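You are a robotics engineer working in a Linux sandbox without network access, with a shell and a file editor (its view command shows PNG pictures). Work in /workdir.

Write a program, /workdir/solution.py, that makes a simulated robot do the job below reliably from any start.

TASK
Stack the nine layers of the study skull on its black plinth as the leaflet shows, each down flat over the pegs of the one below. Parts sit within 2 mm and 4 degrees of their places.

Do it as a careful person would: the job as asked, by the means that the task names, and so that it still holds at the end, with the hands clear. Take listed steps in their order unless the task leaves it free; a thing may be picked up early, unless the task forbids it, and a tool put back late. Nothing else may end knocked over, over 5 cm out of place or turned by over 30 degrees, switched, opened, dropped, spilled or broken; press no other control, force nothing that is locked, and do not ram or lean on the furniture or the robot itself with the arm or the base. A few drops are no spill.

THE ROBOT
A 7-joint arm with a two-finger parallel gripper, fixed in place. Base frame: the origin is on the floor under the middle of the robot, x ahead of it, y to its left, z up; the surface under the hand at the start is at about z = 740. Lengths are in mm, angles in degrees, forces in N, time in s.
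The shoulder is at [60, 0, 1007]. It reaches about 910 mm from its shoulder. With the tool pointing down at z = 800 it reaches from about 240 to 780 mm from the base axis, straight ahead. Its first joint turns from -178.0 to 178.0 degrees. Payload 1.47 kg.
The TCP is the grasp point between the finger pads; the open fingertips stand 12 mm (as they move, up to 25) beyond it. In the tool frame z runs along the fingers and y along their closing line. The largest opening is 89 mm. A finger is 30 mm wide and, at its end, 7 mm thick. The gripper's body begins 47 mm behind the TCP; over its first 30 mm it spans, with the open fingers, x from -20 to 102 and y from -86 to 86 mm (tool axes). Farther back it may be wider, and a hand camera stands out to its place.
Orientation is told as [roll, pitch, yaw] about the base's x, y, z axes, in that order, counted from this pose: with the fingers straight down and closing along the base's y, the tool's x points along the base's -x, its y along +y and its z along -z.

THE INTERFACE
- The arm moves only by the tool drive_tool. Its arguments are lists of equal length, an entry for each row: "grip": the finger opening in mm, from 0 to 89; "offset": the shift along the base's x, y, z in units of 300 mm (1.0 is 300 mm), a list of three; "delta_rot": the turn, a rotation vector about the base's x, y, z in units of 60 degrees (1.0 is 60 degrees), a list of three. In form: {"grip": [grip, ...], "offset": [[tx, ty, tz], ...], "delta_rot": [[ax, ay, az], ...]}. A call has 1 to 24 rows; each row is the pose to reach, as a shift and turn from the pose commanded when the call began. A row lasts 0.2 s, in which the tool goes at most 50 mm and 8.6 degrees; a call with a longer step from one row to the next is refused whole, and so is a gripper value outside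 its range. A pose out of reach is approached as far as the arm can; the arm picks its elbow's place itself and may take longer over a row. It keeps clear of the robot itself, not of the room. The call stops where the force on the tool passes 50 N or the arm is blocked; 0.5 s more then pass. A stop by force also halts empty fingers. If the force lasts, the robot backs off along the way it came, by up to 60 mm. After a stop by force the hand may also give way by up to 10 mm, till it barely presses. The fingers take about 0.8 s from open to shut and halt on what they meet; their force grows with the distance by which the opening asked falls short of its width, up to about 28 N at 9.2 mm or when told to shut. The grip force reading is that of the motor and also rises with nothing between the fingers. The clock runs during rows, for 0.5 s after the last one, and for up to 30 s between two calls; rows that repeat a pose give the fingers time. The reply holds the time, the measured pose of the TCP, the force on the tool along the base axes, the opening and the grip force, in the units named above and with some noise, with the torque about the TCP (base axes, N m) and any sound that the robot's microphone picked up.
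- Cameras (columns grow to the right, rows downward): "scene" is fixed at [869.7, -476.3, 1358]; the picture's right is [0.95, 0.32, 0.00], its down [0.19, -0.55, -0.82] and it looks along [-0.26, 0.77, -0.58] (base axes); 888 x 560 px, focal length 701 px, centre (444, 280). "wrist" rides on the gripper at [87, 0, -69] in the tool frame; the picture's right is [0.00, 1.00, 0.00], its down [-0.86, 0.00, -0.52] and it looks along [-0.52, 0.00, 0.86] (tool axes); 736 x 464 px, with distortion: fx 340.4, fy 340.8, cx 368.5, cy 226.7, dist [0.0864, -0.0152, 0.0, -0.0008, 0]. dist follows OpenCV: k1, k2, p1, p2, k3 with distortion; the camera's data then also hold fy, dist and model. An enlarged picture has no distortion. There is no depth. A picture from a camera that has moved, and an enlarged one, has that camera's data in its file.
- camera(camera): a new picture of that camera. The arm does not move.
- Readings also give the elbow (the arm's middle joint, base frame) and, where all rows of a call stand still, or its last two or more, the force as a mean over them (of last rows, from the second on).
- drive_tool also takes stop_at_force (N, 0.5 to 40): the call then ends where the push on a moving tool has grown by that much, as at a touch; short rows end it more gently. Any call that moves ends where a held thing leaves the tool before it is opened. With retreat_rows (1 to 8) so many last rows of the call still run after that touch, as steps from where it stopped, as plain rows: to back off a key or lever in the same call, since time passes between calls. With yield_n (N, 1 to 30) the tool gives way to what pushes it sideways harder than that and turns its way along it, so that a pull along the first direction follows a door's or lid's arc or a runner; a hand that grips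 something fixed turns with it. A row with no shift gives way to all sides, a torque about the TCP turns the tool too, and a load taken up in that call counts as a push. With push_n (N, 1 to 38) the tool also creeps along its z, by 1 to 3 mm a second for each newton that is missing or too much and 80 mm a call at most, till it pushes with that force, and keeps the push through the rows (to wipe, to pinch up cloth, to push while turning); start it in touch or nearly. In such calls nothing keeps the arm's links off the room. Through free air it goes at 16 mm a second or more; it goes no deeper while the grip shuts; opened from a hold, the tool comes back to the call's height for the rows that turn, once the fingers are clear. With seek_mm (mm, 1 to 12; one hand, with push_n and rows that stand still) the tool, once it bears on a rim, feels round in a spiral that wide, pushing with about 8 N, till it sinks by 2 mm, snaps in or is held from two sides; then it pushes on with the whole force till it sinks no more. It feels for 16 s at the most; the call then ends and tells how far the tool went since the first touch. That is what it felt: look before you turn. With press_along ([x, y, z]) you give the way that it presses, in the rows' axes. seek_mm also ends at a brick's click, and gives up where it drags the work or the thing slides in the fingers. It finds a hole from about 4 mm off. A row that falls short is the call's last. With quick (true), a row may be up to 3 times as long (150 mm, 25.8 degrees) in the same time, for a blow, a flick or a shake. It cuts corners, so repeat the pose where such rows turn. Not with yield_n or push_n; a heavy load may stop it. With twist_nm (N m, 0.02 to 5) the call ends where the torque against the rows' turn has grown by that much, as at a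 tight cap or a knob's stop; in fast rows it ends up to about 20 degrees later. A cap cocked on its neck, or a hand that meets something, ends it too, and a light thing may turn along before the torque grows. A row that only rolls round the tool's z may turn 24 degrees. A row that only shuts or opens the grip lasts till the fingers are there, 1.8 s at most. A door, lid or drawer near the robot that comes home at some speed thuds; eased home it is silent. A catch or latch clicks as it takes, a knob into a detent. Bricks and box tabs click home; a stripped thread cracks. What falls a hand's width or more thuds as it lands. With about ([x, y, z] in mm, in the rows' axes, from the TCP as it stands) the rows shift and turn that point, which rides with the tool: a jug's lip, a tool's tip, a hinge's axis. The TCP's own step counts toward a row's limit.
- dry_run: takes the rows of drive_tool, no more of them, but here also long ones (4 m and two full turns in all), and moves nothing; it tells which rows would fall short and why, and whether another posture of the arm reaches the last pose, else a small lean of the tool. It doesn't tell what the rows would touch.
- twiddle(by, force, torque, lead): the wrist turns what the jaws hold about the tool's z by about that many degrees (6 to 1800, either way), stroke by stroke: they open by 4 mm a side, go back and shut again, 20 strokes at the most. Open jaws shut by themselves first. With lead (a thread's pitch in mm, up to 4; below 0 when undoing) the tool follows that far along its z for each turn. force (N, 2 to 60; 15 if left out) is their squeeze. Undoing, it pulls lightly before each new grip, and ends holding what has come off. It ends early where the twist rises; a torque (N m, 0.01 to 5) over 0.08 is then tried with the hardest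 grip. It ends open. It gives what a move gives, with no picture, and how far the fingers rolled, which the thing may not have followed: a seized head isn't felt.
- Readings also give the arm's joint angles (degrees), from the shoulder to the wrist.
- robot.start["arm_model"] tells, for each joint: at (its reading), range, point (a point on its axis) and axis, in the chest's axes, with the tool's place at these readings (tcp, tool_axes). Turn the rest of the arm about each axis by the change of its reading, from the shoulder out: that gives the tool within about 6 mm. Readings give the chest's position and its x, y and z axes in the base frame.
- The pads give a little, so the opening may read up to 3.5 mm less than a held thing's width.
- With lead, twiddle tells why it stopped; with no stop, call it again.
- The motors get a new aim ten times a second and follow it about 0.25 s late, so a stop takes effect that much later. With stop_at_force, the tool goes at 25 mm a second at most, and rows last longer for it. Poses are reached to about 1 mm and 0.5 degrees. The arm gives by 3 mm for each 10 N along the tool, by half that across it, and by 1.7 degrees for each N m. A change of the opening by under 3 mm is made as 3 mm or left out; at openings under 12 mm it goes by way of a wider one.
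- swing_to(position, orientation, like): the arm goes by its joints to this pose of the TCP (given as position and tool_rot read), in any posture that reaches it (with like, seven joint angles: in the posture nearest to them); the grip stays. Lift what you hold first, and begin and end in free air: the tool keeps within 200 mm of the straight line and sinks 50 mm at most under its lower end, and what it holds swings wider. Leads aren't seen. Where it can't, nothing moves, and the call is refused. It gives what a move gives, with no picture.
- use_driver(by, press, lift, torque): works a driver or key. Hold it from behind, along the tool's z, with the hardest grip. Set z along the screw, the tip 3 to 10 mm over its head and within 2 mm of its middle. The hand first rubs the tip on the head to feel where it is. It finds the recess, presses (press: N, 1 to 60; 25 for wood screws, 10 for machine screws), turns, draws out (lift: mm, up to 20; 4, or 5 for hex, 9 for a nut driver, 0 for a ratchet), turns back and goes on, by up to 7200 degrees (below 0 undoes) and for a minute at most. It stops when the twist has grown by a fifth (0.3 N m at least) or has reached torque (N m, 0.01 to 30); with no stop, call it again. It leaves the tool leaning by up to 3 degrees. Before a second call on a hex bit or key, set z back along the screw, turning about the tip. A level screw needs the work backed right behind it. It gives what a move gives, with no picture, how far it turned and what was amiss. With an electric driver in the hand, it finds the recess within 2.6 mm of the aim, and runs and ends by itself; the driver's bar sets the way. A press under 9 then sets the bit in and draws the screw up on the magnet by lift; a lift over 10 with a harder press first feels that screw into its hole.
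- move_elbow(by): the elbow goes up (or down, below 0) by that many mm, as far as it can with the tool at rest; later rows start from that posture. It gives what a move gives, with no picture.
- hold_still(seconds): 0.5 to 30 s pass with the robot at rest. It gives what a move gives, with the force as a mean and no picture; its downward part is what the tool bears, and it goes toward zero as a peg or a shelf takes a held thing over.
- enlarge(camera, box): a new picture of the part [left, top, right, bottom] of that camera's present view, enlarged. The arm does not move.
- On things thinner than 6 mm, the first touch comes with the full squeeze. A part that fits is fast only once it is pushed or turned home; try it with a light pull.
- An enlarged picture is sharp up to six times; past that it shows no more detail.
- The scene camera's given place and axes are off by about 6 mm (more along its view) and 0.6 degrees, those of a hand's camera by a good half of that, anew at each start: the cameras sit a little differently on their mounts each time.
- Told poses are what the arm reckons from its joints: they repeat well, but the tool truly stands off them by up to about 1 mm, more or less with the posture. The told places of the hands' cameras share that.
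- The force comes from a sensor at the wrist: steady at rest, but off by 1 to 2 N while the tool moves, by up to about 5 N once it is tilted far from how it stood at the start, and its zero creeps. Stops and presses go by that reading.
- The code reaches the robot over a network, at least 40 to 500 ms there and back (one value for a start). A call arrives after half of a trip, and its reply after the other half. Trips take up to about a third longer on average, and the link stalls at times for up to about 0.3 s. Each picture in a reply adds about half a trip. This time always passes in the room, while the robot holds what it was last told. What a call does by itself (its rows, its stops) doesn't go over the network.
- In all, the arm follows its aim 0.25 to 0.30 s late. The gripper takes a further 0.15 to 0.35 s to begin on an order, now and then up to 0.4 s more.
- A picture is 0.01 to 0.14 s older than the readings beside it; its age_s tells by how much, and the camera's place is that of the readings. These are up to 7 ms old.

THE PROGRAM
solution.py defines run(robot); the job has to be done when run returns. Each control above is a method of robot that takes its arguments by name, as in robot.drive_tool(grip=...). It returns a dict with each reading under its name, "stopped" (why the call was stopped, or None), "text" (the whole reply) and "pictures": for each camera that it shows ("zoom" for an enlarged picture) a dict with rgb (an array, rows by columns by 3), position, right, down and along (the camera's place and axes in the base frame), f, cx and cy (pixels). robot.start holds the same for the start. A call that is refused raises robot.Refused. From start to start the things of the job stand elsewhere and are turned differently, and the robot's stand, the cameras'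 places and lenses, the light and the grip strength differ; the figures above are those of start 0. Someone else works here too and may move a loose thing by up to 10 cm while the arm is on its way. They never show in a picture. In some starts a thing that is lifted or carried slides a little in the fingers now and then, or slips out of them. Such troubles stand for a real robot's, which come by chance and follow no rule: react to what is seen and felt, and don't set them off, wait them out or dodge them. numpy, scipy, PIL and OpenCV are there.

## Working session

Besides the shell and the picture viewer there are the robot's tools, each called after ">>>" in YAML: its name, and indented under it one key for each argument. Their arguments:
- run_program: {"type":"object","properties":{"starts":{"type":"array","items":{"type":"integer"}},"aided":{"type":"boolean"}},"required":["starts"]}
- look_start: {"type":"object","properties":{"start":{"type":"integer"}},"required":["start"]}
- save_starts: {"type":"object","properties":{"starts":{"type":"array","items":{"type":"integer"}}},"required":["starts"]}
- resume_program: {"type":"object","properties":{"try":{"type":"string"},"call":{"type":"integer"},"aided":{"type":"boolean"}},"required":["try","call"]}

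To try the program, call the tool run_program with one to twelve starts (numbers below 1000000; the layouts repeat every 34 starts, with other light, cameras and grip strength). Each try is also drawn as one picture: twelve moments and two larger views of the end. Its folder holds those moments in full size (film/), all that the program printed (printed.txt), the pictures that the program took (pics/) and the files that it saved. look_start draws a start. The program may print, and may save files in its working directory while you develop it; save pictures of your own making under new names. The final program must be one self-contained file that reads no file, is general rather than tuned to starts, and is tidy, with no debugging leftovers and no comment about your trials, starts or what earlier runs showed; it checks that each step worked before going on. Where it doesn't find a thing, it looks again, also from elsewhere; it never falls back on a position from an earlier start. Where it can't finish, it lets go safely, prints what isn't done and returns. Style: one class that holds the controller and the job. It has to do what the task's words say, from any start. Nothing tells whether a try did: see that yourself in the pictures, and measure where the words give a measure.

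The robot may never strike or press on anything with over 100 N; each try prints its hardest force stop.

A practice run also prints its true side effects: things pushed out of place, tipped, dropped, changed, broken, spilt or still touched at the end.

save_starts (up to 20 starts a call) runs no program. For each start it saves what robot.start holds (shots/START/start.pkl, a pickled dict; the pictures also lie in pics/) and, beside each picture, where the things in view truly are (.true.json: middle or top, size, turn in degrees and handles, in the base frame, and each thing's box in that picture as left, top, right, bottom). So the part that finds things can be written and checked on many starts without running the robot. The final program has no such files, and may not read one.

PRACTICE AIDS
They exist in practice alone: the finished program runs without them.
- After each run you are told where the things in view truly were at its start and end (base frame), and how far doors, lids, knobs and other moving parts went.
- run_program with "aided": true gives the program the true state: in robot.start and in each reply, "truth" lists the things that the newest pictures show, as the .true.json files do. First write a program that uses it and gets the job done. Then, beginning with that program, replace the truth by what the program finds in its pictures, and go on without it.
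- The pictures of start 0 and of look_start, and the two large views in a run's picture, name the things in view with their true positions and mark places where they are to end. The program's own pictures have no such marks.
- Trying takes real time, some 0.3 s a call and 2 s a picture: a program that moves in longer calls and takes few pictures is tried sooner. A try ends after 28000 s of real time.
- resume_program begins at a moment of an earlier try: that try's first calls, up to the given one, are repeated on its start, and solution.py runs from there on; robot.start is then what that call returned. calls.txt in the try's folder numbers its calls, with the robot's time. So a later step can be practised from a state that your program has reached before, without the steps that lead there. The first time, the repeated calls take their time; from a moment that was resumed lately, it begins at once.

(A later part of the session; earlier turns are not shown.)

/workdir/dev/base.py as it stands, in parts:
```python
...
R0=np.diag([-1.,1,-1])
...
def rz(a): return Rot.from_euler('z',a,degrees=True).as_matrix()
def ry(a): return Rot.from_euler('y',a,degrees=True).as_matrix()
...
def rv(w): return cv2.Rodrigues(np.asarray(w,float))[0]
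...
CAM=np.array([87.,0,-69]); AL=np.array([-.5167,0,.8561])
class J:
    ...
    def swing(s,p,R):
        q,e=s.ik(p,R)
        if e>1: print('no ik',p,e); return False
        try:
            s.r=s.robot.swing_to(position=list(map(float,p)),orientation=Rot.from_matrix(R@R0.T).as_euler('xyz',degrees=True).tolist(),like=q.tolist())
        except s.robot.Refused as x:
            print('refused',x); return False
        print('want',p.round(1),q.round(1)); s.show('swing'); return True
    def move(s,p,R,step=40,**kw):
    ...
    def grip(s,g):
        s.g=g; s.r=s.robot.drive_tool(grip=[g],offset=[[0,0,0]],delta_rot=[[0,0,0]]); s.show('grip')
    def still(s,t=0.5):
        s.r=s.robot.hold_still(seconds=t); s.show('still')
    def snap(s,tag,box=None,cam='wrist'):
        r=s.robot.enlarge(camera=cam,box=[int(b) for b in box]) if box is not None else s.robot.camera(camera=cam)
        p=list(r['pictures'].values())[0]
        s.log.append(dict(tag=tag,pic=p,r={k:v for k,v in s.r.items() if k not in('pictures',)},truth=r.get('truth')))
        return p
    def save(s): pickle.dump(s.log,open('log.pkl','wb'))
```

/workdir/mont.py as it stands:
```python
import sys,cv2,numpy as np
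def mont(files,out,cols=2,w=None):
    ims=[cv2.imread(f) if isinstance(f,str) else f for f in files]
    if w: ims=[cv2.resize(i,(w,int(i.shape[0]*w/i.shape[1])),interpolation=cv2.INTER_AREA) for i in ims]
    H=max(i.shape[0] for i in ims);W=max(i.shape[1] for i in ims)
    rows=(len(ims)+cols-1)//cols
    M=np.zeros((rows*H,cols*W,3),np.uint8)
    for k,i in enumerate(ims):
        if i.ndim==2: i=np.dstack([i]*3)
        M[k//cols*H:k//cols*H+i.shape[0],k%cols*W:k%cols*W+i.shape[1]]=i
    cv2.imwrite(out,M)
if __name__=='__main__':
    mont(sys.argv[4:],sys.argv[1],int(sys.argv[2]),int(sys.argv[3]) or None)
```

View /workdir/b.png

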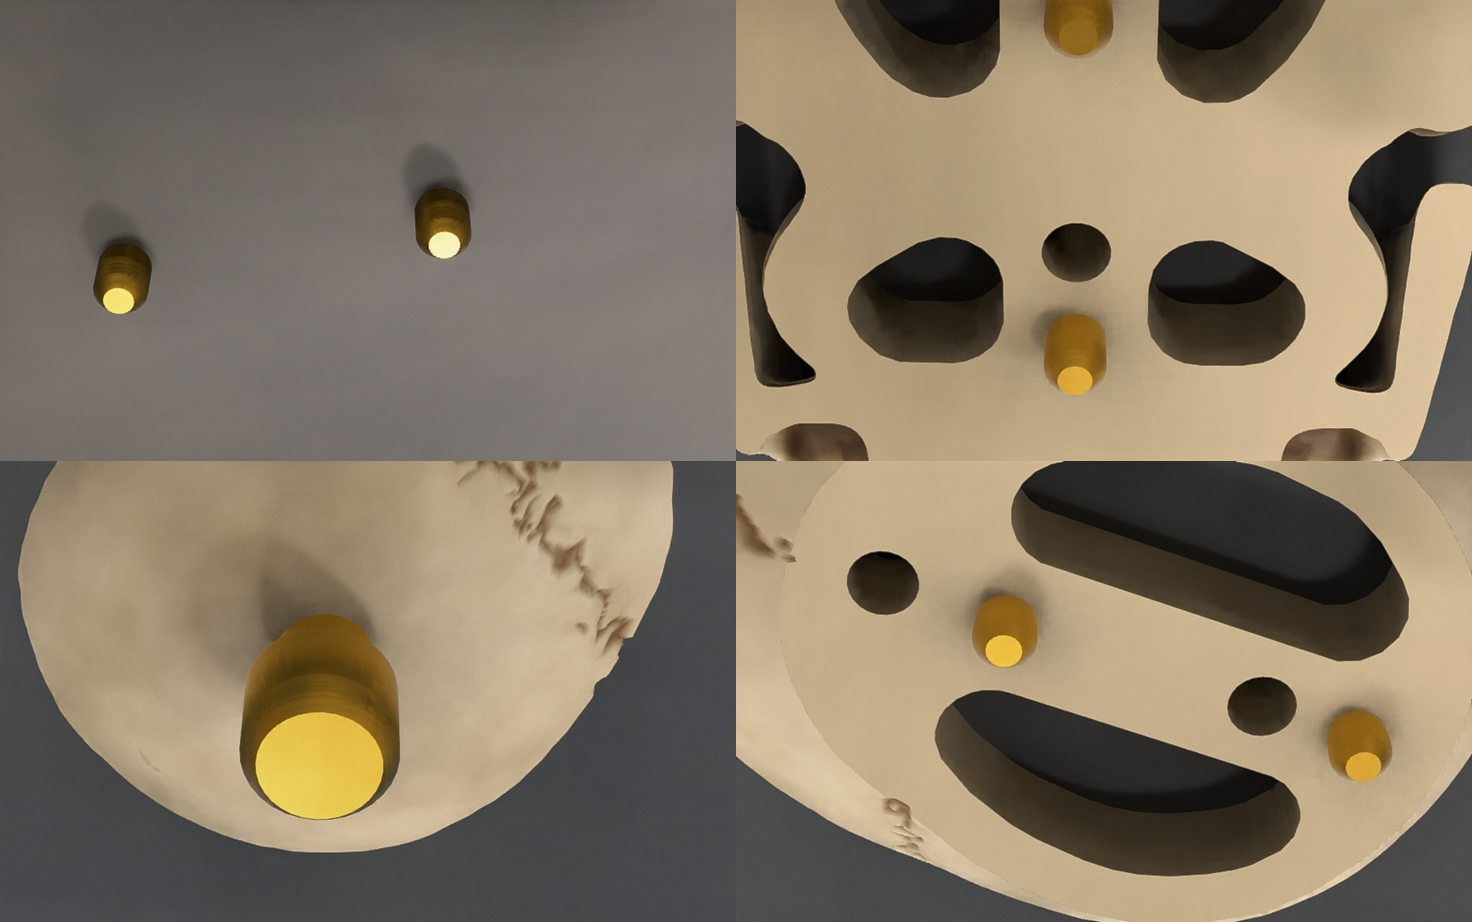

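```bash
cd /workdir; cat > dev/calib0.py <<'E'
import sys; sys.path.insert(0,'/workdir'); sys.path.insert(0,'/workdir/dev')
from base import *
from mont import mont
from scipy.optimize import least_squares
L=pickle.load(open('runs/005_start3/log.pkl','rb'))
def campose(p,xi):
    R=np.array([p['right'],p['down'],p['along']]).T
    u,_,v=np.linalg.svd(R);R=u@v
    return R@rv(xi[3:]),np.array(p['position'])+R@xi[:3]
def proj(p,xi,X):
    R,t=campose(p,xi); c=(X-t)@R
    return c[...,:2]/c[...,2:]*p['f']+[p['cx'],p['cy']]
def back(p,xi,uv,z):
    R,t=campose(p,xi); d=np.c_[(np.atleast_2d(uv)-[p['cx'],p['cy']])/p['f'],np.ones(len(np.atleast_2d(uv)))]@R.T
    return t+d*((z-t[2])/d[:,2:])
def holes(p,z):
    g=p['rgb'][...,0].astype(np.float32)
    out=[]
    m=(g<125).astype(np.uint8)
    cs,_=cv2.findContours(m,cv2.RETR_LIST,cv2.CHAIN_APPROX_NONE)
    for c in cs:
        if len(c)<30: continue
        X=back(p,np.zeros(6),c[:,0].astype(float),z)[:,:2]
        A=np.c_[2*X,np.ones(len(X))];s=np.linalg.lstsq(A,(X**2).sum(1),rcond=None)[0]
        r=np.linalg.norm(X-s[:2],axis=1)
        if 2.8<r.mean()<3.8 and r.std()<0.15:
            x,y,w,h=cv2.boundingRect(c); sub=p['rgb'][y+h//2,x+w//2].astype(int)
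            if sub[0]-sub[2]>60: continue
            out.append((s[:2],r.mean(),proj(p,np.zeros(6),np.r_[s[:2],z])))
    return out
if __name__=='__main__':
    T={t['name']:t for t in L[0]['truth']}
    import json
    T={t['name']:t for t in json.load(open('shots/3/pics/000_scene.true.json'))['things']}
    obs=[];pts=[]
    for l in L:
        n=l['tag'][0]
        if n.split()[0] in('skull','crown'): continue
        z=T[n]['foot_top_z'][1]
        for c,r,uv in holes(l['pic'],z):
            if np.linalg.norm(c-T[n]['centre'][:2])>50: continue
            for k,(m,q) in enumerate(pts):
                if m==n and np.linalg.norm(q[:2]-c)<12: break
            else: pts.append((n,np.r_[c,z]));k=len(pts)-1
            obs.append((l,k,uv,r))
    print(len(pts),len(obs))
    def res(x):
        return np.concatenate([(proj(l['pic'],x[:6],x[6+3*k:9+3*k])-uv)/l['pic']['f']*175 for l,k,uv,r in obs])
    x=np.r_[np.zeros(6),np.concatenate([q for _,q in pts])]
    print('rms0',res(x).std())
    s=least_squares(res,x,loss='soft_l1',f_scale=.3,x_scale='jac');x=s.x
    print('rms',res(x).std(),x[:3],np.degrees(x[3:6]))
    for k,(n,q) in enumerate(pts):
        X=x[6+3*k:9+3*k]; print(n,X.round(2),(rz(-T[n]['yaw'])@(X-T[n]['centre'])).round(2),np.mean([o[3] for o in obs if o[1]==k]).round(2),sum(o[1]==k for o in obs))
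    r=res(x).reshape(-1,2)
    for tag in ['top','obl-150','obl-80','obl0','obl80','obl150']:
        print(tag,[r[i].round(1).tolist() for i,o in enumerate(obs) if o[0]['tag'][1]==tag][::2])
    pickle.dump((x,pts),open('dev/calib0.pkl','wb'))
E
python3 dev/calib0.py
```

```text
16 180
rms0 1.9326615509362772
rms 0.10124042972794291 [  7.97642026  -0.5421568  -16.37842105] [ 0.11128737 -1.53402258  3.62032181]
upper teeth layer [ 584.47 -479.8   759.27] [ 1.07 15.46  2.27] 2.96 13
upper teeth layer [ 546.12 -478.17  759.2 ] [ -1.23 -22.86   2.2 ] 2.96 12
brow layer [ 434.6  -522.78  759.36] [ -0.02 -19.83   2.36] 2.97 13
brow layer [ 440.27 -482.69  759.27] [ 2.84 20.56  2.27] 2.94 12
chin layer [ 423.23 -366.87  758.99] [ 2.38 29.19  1.99] 2.97 5
chin layer [ 384.76 -365.26  759.21] [ 0.1  -9.24  2.21] 2.96 13
cheek layer [ 593.46 -361.94  759.38] [ 1.35 23.44  2.38] 2.98 12
cheek layer [ 552.97 -360.25  759.34] [ -1.04 -17.01   2.34] 2.97 13
eye layer [387.4  -46.78 758.97] [ -1.35 -32.15   1.97] 2.9 6
eye layer [370.91 -12.05 759.  ] [1.06 6.22 2.  ] 2.98 10
lower teeth layer [599.47 -11.52 759.34] [ 1.35 33.53  2.34] 2.98 11
lower teeth layer [559.23  -7.45 759.33] [-1.31 -6.82  2.33] 2.99 13
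forehead layer [622.45  96.72 759.15] [ -2.66 -34.03   2.15] 2.95 9
forehead layer [658.84 108.72 759.32] [-0.16  4.21  2.32] 2.98 13
dome layer [437.79 115.22 759.13] [ -0.86 -19.8    3.13] 3.01 13
dome layer [441.39 155.6  759.18] [ 2.03 20.64  3.18] 3.0 12
top [[-0.1, 0.0], [-0.2, 0.1], [0.1, -0.1], [0.0, -0.2], [0.0, -0.0], [0.1, 0.2], [-0.1, 0.3]]
obl-150 [[0.1, -0.0], [0.0, 0.2], [0.1, -0.1], [0.1, 0.1], [0.1, 0.1], [-0.1, -0.1], [0.0, -0.1], [-0.0, 0.1]]
obl-80 [[0.0, -0.1], [0.1, -0.1], [0.0, 0.1], [0.0, 0.1], [0.1, -0.0], [-0.0, -0.0], [0.1, 0.0], [0.0, 0.2]]
obl0 [[0.1, 0.1], [0.2, -0.0], [0.1, -0.0], [0.2, -0.0], [-0.0, -0.1], [0.1, 0.1], [0.2, -0.3]]
obl80 [[0.0, 0.1], [0.1, -0.0], [0.2, 0.1], [-0.0, -0.0], [-0.1, 0.1], [0.1, 0.1], [0.0, 0.1], [0.1, 0.0]]
obl150 [[0.0, 0.0], [-0.1, 0.0], [0.0, 0.0], [0.0, -0.0], [0.2, -0.0], [0.0, 0.1], [-0.0, 0.1]]
```

```bash
cd /workdir; cat > dev/calib1.py <<'E'
from calib0 import *
import json
T={t['name']:t for t in json.load(open('shots/3/pics/000_scene.true.json'))['things']}
obs=[];pts=[]
for l in L:
    for n in T:
        if 'layer' not in n or 'board' in n or 'crown' in n: continue
        z=T[n]['foot_top_z'][1]
        for c,r,uv in holes(l['pic'],z):
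            if np.linalg.norm(c-T[n]['centre'][:2])>42: continue
            for k,(m,q) in enumerate(pts):
                if m==n and np.linalg.norm(q[:2]-c)<12: break
            else: pts.append((n,np.r_[c,z]));k=len(pts)-1
            obs.append((l,k,uv,r))
print(len(pts),len(obs),sum(o[0]['tag'][0]!=pts[o[1]][0] for o in obs))
def res(x):
    return np.concatenate([(proj(l['pic'],x[:6],x[6+3*k:9+3*k])-uv)/l['pic']['f']*175 for l,k,uv,r in obs])
x=np.r_[np.zeros(6),np.concatenate([q for _,q in pts])]
s=least_squares(res,x,loss='soft_l1',f_scale=.3,x_scale='jac');x=s.x
print('rms',res(x).std(),x[:3],np.degrees(x[3:6]))
for k,(n,q) in enumerate(pts):
    X=x[6+3*k:9+3*k]; print(n,X.round(2),(rz(-T[n]['yaw'])@(X-T[n]['centre'])).round(2),np.mean([o[3] for o in obs if o[1]==k]).round(2),sum(o[1]==k for o in obs))
pickle.dump((x,pts),open('dev/calib0.pkl','wb'))
E
python3 dev/calib1.py
```

```text
16 180 0
rms 0.10124042972794291 [  7.97642026  -0.5421568  -16.37842105] [ 0.11128737 -1.53402258  3.62032181]
upper teeth layer [ 584.47 -479.8   759.27] [ 1.07 15.46  2.27] 2.96 13
upper teeth layer [ 546.12 -478.17  759.2 ] [ -1.23 -22.86   2.2 ] 2.96 12
brow layer [ 434.6  -522.78  759.36] [ -0.02 -19.83   2.36] 2.97 13
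brow layer [ 440.27 -482.69  759.27] [ 2.84 20.56  2.27] 2.94 12
chin layer [ 423.23 -366.87  758.99] [ 2.38 29.19  1.99] 2.97 5
chin layer [ 384.76 -365.26  759.21] [ 0.1  -9.24  2.21] 2.96 13
cheek layer [ 593.46 -361.94  759.38] [ 1.35 23.44  2.38] 2.98 12
cheek layer [ 552.97 -360.25  759.34] [ -1.04 -17.01   2.34] 2.97 13
eye layer [387.4  -46.78 758.97] [ -1.35 -32.15   1.97] 2.9 6
eye layer [370.91 -12.05 759.  ] [1.06 6.22 2.  ] 2.98 10
lower teeth layer [599.47 -11.52 759.34] [ 1.35 33.53  2.34] 2.98 11
lower teeth layer [559.23  -7.45 759.33] [-1.31 -6.82  2.33] 2.99 13
forehead layer [622.45  96.72 759.15] [ -2.66 -34.03   2.15] 2.95 9
forehead layer [658.84 108.72 759.32] [-0.16  4.21  2.32] 2.98 13
dome layer [437.79 115.22 759.13] [ -0.86 -19.8    3.13] 3.01 13
dome layer [441.39 155.6  759.18] [ 2.03 20.64  3.18] 3.0 12
```

```bash
cd /workdir; cat > dev/collect2.py <<'E'
def run(robot):
    j=J(robot)
    T={t['name']:t for t in robot.start['truth']}
    # survey
    for az in (-60,-30,0,30):
        R=rz(az)@ry(-31.1)@rz(180)@R0
        cam=np.array([60+520*np.cos(np.radians(az)),520*np.sin(np.radians(az)),1200])
        if j.swing(cam-R@CAM,R):
            j.still(); j.snap(('survey',az)); j.snap(('surveyz',az),[0,0,736,464])
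    # fingers
    S=robot.start['pictures']['scene']
    p=np.array([450,180,1180.]); los=p-S['position']; los/=np.linalg.norm(los)
    z=np.cross([0,0,1],los); z/=np.linalg.norm(z); z*=np.sign(z[0])
    for tag,y in (('flat',los),('edge',np.cross(z,los))):
        x=np.cross(y,z)
        if x[2]<0: x,y=-x,-y
        R=np.array([x,y,z]).T
        if not j.swing(p,R): continue
        for g in (89,50,15,0):
            j.grip(g); j.still()
            c=p-S['position']; u=S['cx']+S['f']*(c@S['right'])/(c@S['along']); v=S['cy']+S['f']*(c@S['down'])/(c@S['along'])
            j.snap(('finger'+tag,g),[u-110,v-70,u+110,v+70],'scene')
            if tag=='flat': j.snap(('fingerw',g),[68,160,668,464])
    j.grip(89)
    R=rz(0)@rz(180)@R0
    j.swing(np.array([450,0,1100.]),R)
    for n in ('eye layer','lower teeth layer','chin layer'):
        c=np.array(T[n]['centre']); c[2]=766
        for a,tilt in ((-60,-20 if 'eye' not in n else 0),(120,0)):
            R=rz(a)@ry(tilt)@rz(180)@R0
            first=True
            for d,sx,sy in ((175,0,0),(175,0,70),(175,0,-70),(175,-60,0),(175,60,0),(290,0,0),(135,0,0)):
                p=c-R@AL*d-R@CAM+rz(a)@[sx,sy,0]
                if first: j.swing(np.r_[p[:2],900],R); first=False
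                j.move(p,R); j.still()
                Rc=R@np.array([[0,1,0],[-.8561,0,-.5167],AL]).T
                v=Rc.T@(c-p-R@CAM); u=v[:2]/v[2]*340+[368,227]; w=190*175/v[2]
                j.snap((n,'tr'),np.clip([u[0]-w,u[1]-w*.63,u[0]+w,u[1]+w*.63],0,[736,464,736,464]))
            j.move(np.r_[p[:2],900],R)
    c=np.array(T['eye layer']['centre']); c[2]=766
    R=rz(180)@ry(-31.1)@rz(180)@R0
    p=c-R@AL*175-R@CAM
    if j.swing(np.r_[p[:2],900],R):
        j.move(p,R); j.still(); j.snap(('eye layer','top'),[368-220,227-150,368+220,227+150])
    j.save()
E
cat dev/base.py dev/collect2.py > solution.py
```

```text
(no output)
```

>>> run_program:
  starts: [3]
  aided: true

```text
start 3: the program ran to its end; ended at 193 s after 186 calls; force stops 0; side effects: none; picture: runs/006_start3/film.png
truly, at the start (base frame, mm): skull plinth middle [539.0, -184.0, 751.0], turned -10.0 degrees; chin layer middle [394.0, -365.0, 757.0], turned -89.0 degrees; lower teeth layer middle [566.0, -9.0, 757.0], turned -92.0 degrees; upper teeth layer middle [569.0, -479.0, 757.0], turned -89.0 degrees; cheek layer middle [570.0, -361.0, 757.0], turned -89.0 degrees; eye layer middle [373.0, -18.0, 757.0], turned 29.0 degrees; brow layer middle [436.0, -503.0, 757.0], turned -4.0 degrees; forehead layer middle [655.0, 107.0, 757.0], turned -68.0 degrees; dome layer middle [439.0, 135.0, 756.0], turned -1.0 degrees; crown layer middle [529.0, 102.0, 762.0], turned -128.0 degrees; layer board middle [484.0, -422.0, 744.0], turned -89.0 degrees; skull leaflet middle [839.0, -211.0, 873.0], turned -81.0 degrees; skull board middle [483.0, 53.0, 744.0], turned -92.0 degrees
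truly, at the end (base frame, mm): skull plinth middle [539.0, -184.0, 751.0], turned -10.0 degrees; chin layer middle [394.0, -365.0, 757.0], turned -89.0 degrees; lower teeth layer middle [566.0, -9.0, 757.0], turned -92.0 degrees; upper teeth layer middle [569.0, -479.0, 757.0], turned -89.0 degrees; cheek layer middle [570.0, -361.0, 757.0], turned -89.0 degrees; eye layer middle [373.0, -18.0, 757.0], turned 29.0 degrees; brow layer middle [436.0, -503.0, 757.0], turned -4.0 degrees; forehead layer middle [655.0, 107.0, 757.0], turned -68.0 degrees; dome layer middle [439.0, 135.0, 756.0], turned -1.0 degrees; crown layer middle [529.0, 102.0, 762.0], turned -128.0 degrees; layer board middle [484.0, -422.0, 744.0], turned -89.0 degrees
1, -2.8, 44.6, -165.5] None []
still 177.3 [391.7, -361.7, 846.9] [0.1, -0.3, -60.0] [-0.4, 0.0, -0.1] [0.0, -0.06, -0.01] 88.9 0.1 [-56.4, 13.1, 9.1, 122.1, -2.8, 44.7, -165.5] None ['mean force: [-0.45, -0.02, -0.12]']
move 178.4 [331.9, -396.8, 845.9] [0.0, 0.2, -60.0] [0.1, -0.1, 0.3] [0.02, 0.01, -0.01] 88.9 0.0 [-61.5, 11.8, 6.0, 123.9, -1.7, 44.6, -174.4] None []
still 179.5 [332.2, -396.7, 845.8] [-0.1, 0.2, -60.0] [-0.2, -0.2, 0.2] [0.03, -0.03, 0.0] 88.9 0.0 [-61.4, 11.8, 6.0, 123.8, -1.9, 44.6, -174.2] None ['mean force: [-0.1, -0.17, 0.26]']
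move 181.0 [452.9, -327.0, 847.8] [0.0, -0.3, -60.1] [-0.3, -0.3, 0.0] [0.04, -0.04, -0.01] 88.9 0.0 [-50.0, 16.5, 10.8, 117.2, -4.4, 46.4, -156.5] None []
still 182.0 [452.3, -326.7, 847.6] [0.0, -0.2, -60.0] [0.1, -0.1, 0.0] [0.02, 0.02, -0.01] 88.9 0.1 [-50.1, 16.4, 10.9, 117.4, -4.3, 46.3, -156.7] None ['mean force: [-0.02, -0.14, -0.02]']
move 183.4 [422.3, -414.2, 845.6] [0.1, 0.0, -60.1] [-0.2, 0.1, -0.1] [0.0, -0.04, -0.01] 88.9 0.0 [-55.9, 23.3, 7.8, 107.3, -4.0, 49.7, -166.1] None []
still 184.4 [422.5, -414.4, 846.3] [0.0, -0.1, -60.1] [-0.2, -0.2, -0.1] [0.04, -0.03, -0.01] 88.9 0.0 [-55.8, 23.3, 7.8, 107.3, -4.1, 49.6, -165.9] None ['mean force: [-0.29, -0.11, -0.18]']
move 185.9 [362.5, -309.7, 847.3] [0.0, -0.3, -60.2] [-0.1, -0.1, 0.4] [0.02, -0.02, 0.0] 88.9 0.1 [-55.1, 3.3, 9.4, 134.7, -0.9, 41.7, -164.8] None []
still 187.0 [362.4, -309.7, 846.9] [0.0, -0.1, -60.2] [-0.1, -0.1, 0.0] [0.02, -0.02, 0.0] 88.9 0.1 [-55.1, 3.4, 9.4, 134.6, -0.9, 41.9, -164.8] None ['mean force: [-0.23, -0.12, 0.05]']
move 188.3 [362.0, -310.6, 945.6] [0.0, 0.0, -59.7] [-0.3, -0.1, -0.3] [0.02, -0.04, -0.02] 88.6 0.0 [-54.3, -5.5, 8.3, 126.7, 0.9, 58.8, -166.8] None []
still 189.4 [362.0, -310.7, 945.2] [-0.1, 0.1, -59.6] [-0.4, -0.1, 0.0] [0.01, -0.05, -0.01] 88.9 0.1 [-54.3, -5.4, 8.3, 126.6, 0.8, 58.9, -166.8] None ['mean force: [-0.38, -0.01, -0.06]']
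move 190.9 [403.5, -380.4, 812.8] [-0.1, 0.1, -60.2] [-0.3, -0.5, 0.0] [0.07, -0.06, -0.01] 88.9 0.1 [-53.8, 20.5, 6.1, 117.8, -3.3, 42.0, -165.4] None []
still 192.0 [403.3, -379.7, 812.6] [-0.1, 0.0, -60.2] [-0.5, -0.1, -0.1] [0.02, -0.07, -0.01] 88.9 0.1 [-53.7, 20.4, 6.1, 118.1, -3.3, 41.8, -165.4] None ['mean force: [-0.34, -0.03, -0.07]']
move 193.3 [402.3, -380.2, 900.6] [0.0, 0.0, -60.2] [-0.2, -0.2, 0.1] [0.03, -0.04, -0.02] 88.9 0.0 [-54.1, 12.0, 6.5, 113.5, -1.7, 54.5, -166.6] None []
no ik [411.81435821 -18.         900.        ] 49.77470680211463
```

```bash
cd /workdir; python3 - <<'E'
import pickle,cv2
from mont import mont
L=pickle.load(open('runs/006_start3/log.pkl','rb'))
print(len(L),[l['tag'] for l in L if l['tag'][1]!='tr'])
mont([l['pic']['rgb'][...,::-1] for l in L if l['tag'][0] in('fingerflat','fingeredge') and l['tag'][1] in (89,15)],'a.png',2)
mont([l['pic']['rgb'][...,::-1] for l in L if l['tag'][0] in('surveyz','fingerw')],'b.png',2)
E
```

```text
62 [('survey', -60), ('surveyz', -60), ('survey', -30), ('surveyz', -30), ('survey', 0), ('surveyz', 0), ('survey', 30), ('surveyz', 30), ('fingerflat', 89), ('fingerw', 89), ('fingerflat', 50), ('fingerw', 50), ('fingerflat', 15), ('fingerw', 15), ('fingerflat', 0), ('fingerw', 0), ('fingeredge', 89), ('fingeredge', 50), ('fingeredge', 15), ('fingeredge', 0)]
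```

View /workdir/a.png

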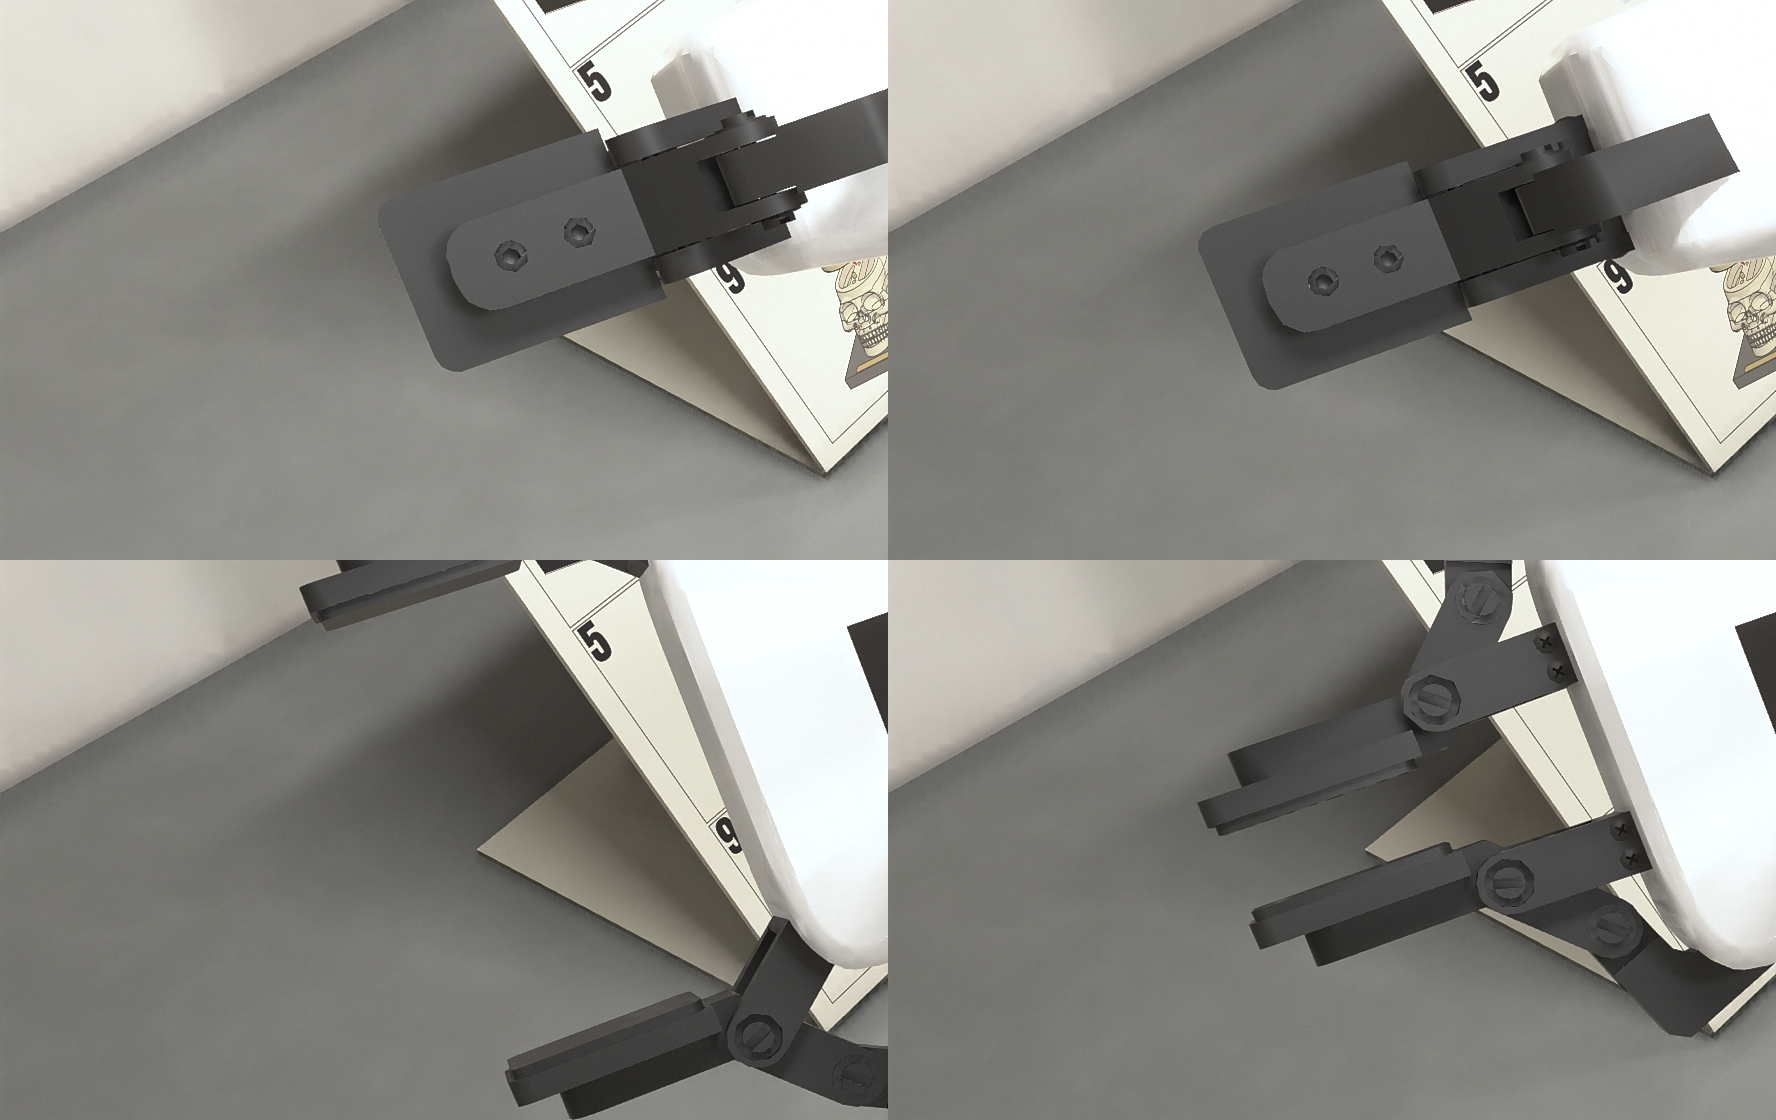

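View /workdir/b.png

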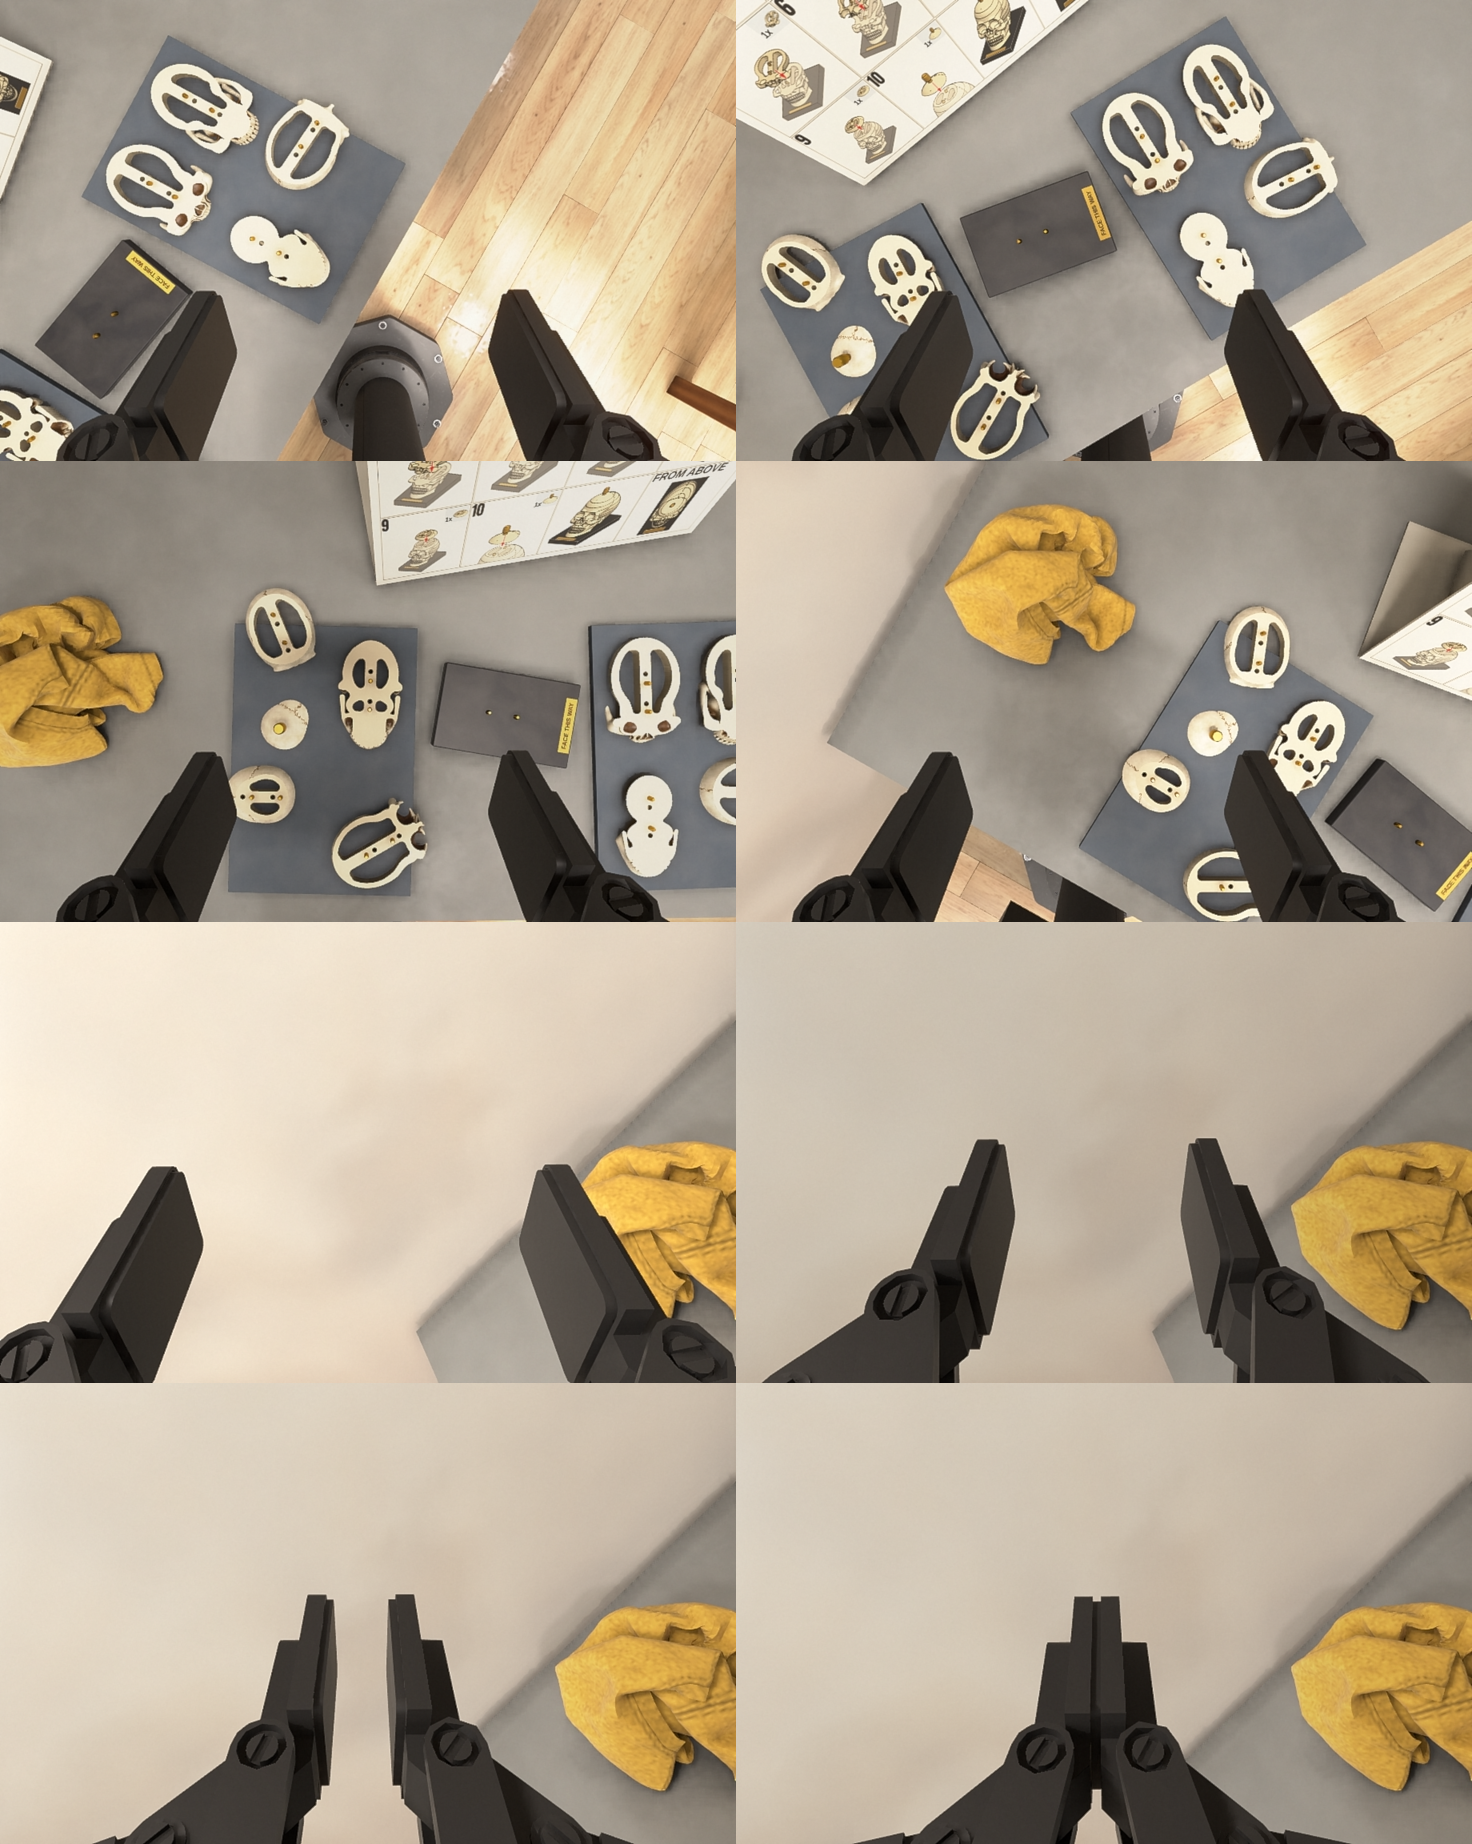

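```bash
cd /workdir; sed -i "s|^L=pickle.load(open('runs/005_start3/log.pkl','rb'))|L=pickle.load(open('runs/005_start3/log.pkl','rb'))+[l for l in pickle.load(open('runs/006_start3/log.pkl','rb')) if l['tag'][1]=='tr']|" dev/calib0.py; cat >> dev/calib1.py <<'E'
r=res(x).reshape(-1,2)
print([r[i].round(1).tolist() for i,o in enumerate(obs) if o[0]['tag'][1]=='tr'])
E
python3 dev/calib1.py
```

```text
16 245 1
rms 0.1350463188386571 [ 2.14337536 -1.18957215 -4.78829924] [0.021021   0.192175   0.16691488]
upper teeth layer [ 583.5  -478.8   759.65] [ 0.05 14.5   2.65] 2.96 13
upper teeth layer [ 547.46 -479.66  759.61] [  0.28 -21.55   2.61] 2.96 12
brow layer [ 435.91 -521.66  759.8 ] [  1.21 -18.62   2.8 ] 2.97 13
brow layer [ 438.73 -483.76  759.69] [ 1.38 19.38  2.69] 2.94 12
chin layer [ 421.18 -365.01  759.8 ] [ 0.48 27.18  2.8 ] 2.97 5
chin layer [ 385.26 -365.87  759.57] [ 0.71 -8.75  2.57] 2.93 25
cheek layer [ 591.93 -360.41  759.78] [-0.2  21.94  2.78] 2.98 12
cheek layer [ 553.92 -361.36  759.78] [  0.08 -16.08   2.78] 2.97 13
eye layer [388.37 -43.93 759.48] [  0.88 -30.13   2.48] 2.9 17
eye layer [370.71 -12.51 759.51] [0.66 5.91 2.51] 2.95 24
lower teeth layer [597.52  -9.3  759.59] [-0.81 31.51  2.59] 2.94 24
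lower teeth layer [559.5   -7.97 759.59] [-0.8  -6.53  2.59] 2.96 27
forehead layer [625.09  95.28 759.65] [ -0.34 -32.13   2.65] 2.94 10
forehead layer [658.45 108.82 759.71] [-0.39  3.88  2.71] 2.98 13
dome layer [439.11 116.33 759.59] [  0.44 -18.66   3.59] 3.01 13
dome layer [439.95 154.37 759.58] [ 0.61 19.39  3.58] 3.0 12
[[0.0, 0.0], [-0.0, 0.1], [0.1, 0.1], [0.1, 0.0], [0.3, 0.1], [0.3, 0.1], [0.3, -0.2], [0.3, -0.3], [-0.0, -0.0], [-0.0, -0.0], [0.1, -0.1], [0.0, -0.1], [0.1, -0.1], [0.1, -0.0], [0.1, -0.1], [0.1, -0.1], [-0.0, -0.2], [0.1, 0.1], [0.0, 0.1], [0.1, -0.1], [0.0, -0.0], [-0.0, 0.0], [-0.0, 0.1], [-0.0, 0.1], [-0.1, -0.1], [0.0, -0.0], [0.0, -0.0], [-0.1, -0.1], [-0.1, -0.2], [-0.1, -0.1], [0.1, 0.0], [0.0, -0.0], [-0.1, 0.3], [-0.1, 0.3], [0.0, -0.1], [-0.0, -0.2], [-0.0, 0.1], [-0.0, 0.1], [0.3, 0.2], [-0.1, 0.1], [-0.1, 0.2], [0.2, 0.0], [0.1, 0.0], [0.2, 0.0], [0.2, 0.0], [0.1, -0.0], [0.2, 0.0], [-0.1, 0.1], [-0.1, 0.1], [0.1, 0.1], [0.0, 0.1], [0.0, -0.1], [0.0, -0.1], [-0.1, 0.1], [-0.1, -0.1], [-0.0, 0.1], [-0.0, 0.2], [-0.1, 0.0], [0.1, 0.0], [-0.2, 0.1], [0.1, 0.2], [0.1, 0.1], [-0.2, -0.0], [-0.0, -0.0], [-0.1, -0.0]]
```

```bash
cd /workdir; cat > dev/ortho.py <<'E'
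from calib0 import *
import json
T={t['name']:t for t in json.load(open('shots/3/pics/000_scene.true.json'))['things']}
x,pts=pickle.load(open('dev/calib0.pkl','rb')); xi=x[:6]
F={}
for n in set(m for m,_ in pts):
    H=[x[6+3*k:9+3*k] for k,(m,_) in enumerate(pts) if m==n]
    front=rz(T[n]['yaw'])@[0,-1,0]
    H.sort(key=lambda h:h@front); d=H[1]-H[0]
    F[n]=(rz(np.degrees(np.arctan2(d[1],d[0]))),(H[0]+H[1])/2,np.linalg.norm(d))
F['crown layer']=(rz(T['crown layer']['yaw']-90),np.r_[T['crown layer']['centre'][:2],748.],0)
F['skull plinth']=(rz(T['skull plinth']['yaw']-90),np.r_[T['skull plinth']['centre'][:2],756.5],0)
S=0.2;W=900;Hh=520
def ortho(p,R,t,z=0,S=S,W=W,Hh=Hh):
    gx,gy=np.meshgrid((np.arange(W)-W/2)*S,-(np.arange(Hh)-Hh/2)*S)
    X=np.dstack([gx,gy,gx*0+z])@R.T+t
    uv=proj(p,xi,X).astype(np.float32)
    return cv2.remap(p['rgb'],uv[...,0],uv[...,1],cv2.INTER_CUBIC,borderValue=(0,0,0))
if __name__=='__main__':
    out=[]
    for n in ['chin','lower teeth','upper teeth','cheek','eye','brow','forehead','dome']:
        n+=' layer'; R,t,d=F[n]; print(n,t.round(2),round(d,2),(R.T@(T[n]['centre']-t)).round(1),np.degrees(np.arctan2(R[1,0],R[0,0]))+90-T[n]['yaw'])
        ims=np.array([ortho(l['pic'],R,t) for l in L if l['tag'][0]==n and (l['tag'][1]=='top' or l['tag'][1].startswith('obl'))]).astype(np.float32)
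        ims[ims.max(-1)<5]=np.nan
        ref=np.nanmedian(ims[:,Hh//2-15:Hh//2+15,W//2-20:W//2+20],axis=(1,2))
        ims*=(200/ref)[:,None,None]
        out.append(np.nan_to_num(np.nanmin(ims,0)).clip(0,255).astype(np.uint8)[...,::-1])
    mont(out,'a.png',2)
E
python3 dev/ortho.py 2>/dev/null
```

```text
chin layer [ 403.22 -365.44  759.69] 35.94 [ 9.2 -0.7 -2.7] 0.36699117444814533
lower teeth layer [578.51  -8.63 759.59] 38.04 [12.5  0.8 -2.6] 360.0031411520757
upper teeth layer [ 565.48 -479.23  759.63] 36.05 [-3.5 -0.1 -2.6] 0.36881805563683656
cheek layer [ 572.92 -360.89  759.78] 38.02 [ 2.9  0.  -2.8] 0.4266426571691113
eye layer [379.54 -28.22 759.5 ] 36.04 [-12.1  -0.7  -2.5] 0.3429076900900654
brow layer [ 437.32 -502.71  759.75] 38.0 [ 0.4 -1.3 -2.7] -0.2492834338838179
forehead layer [641.77 102.05 759.68] 36.0 [-14.1   0.4  -2.7] 0.08907352793710288
dome layer [439.53 135.35 759.58] 38.05 [ 0.4 -0.5 -3.6] -0.26137547573239317
```

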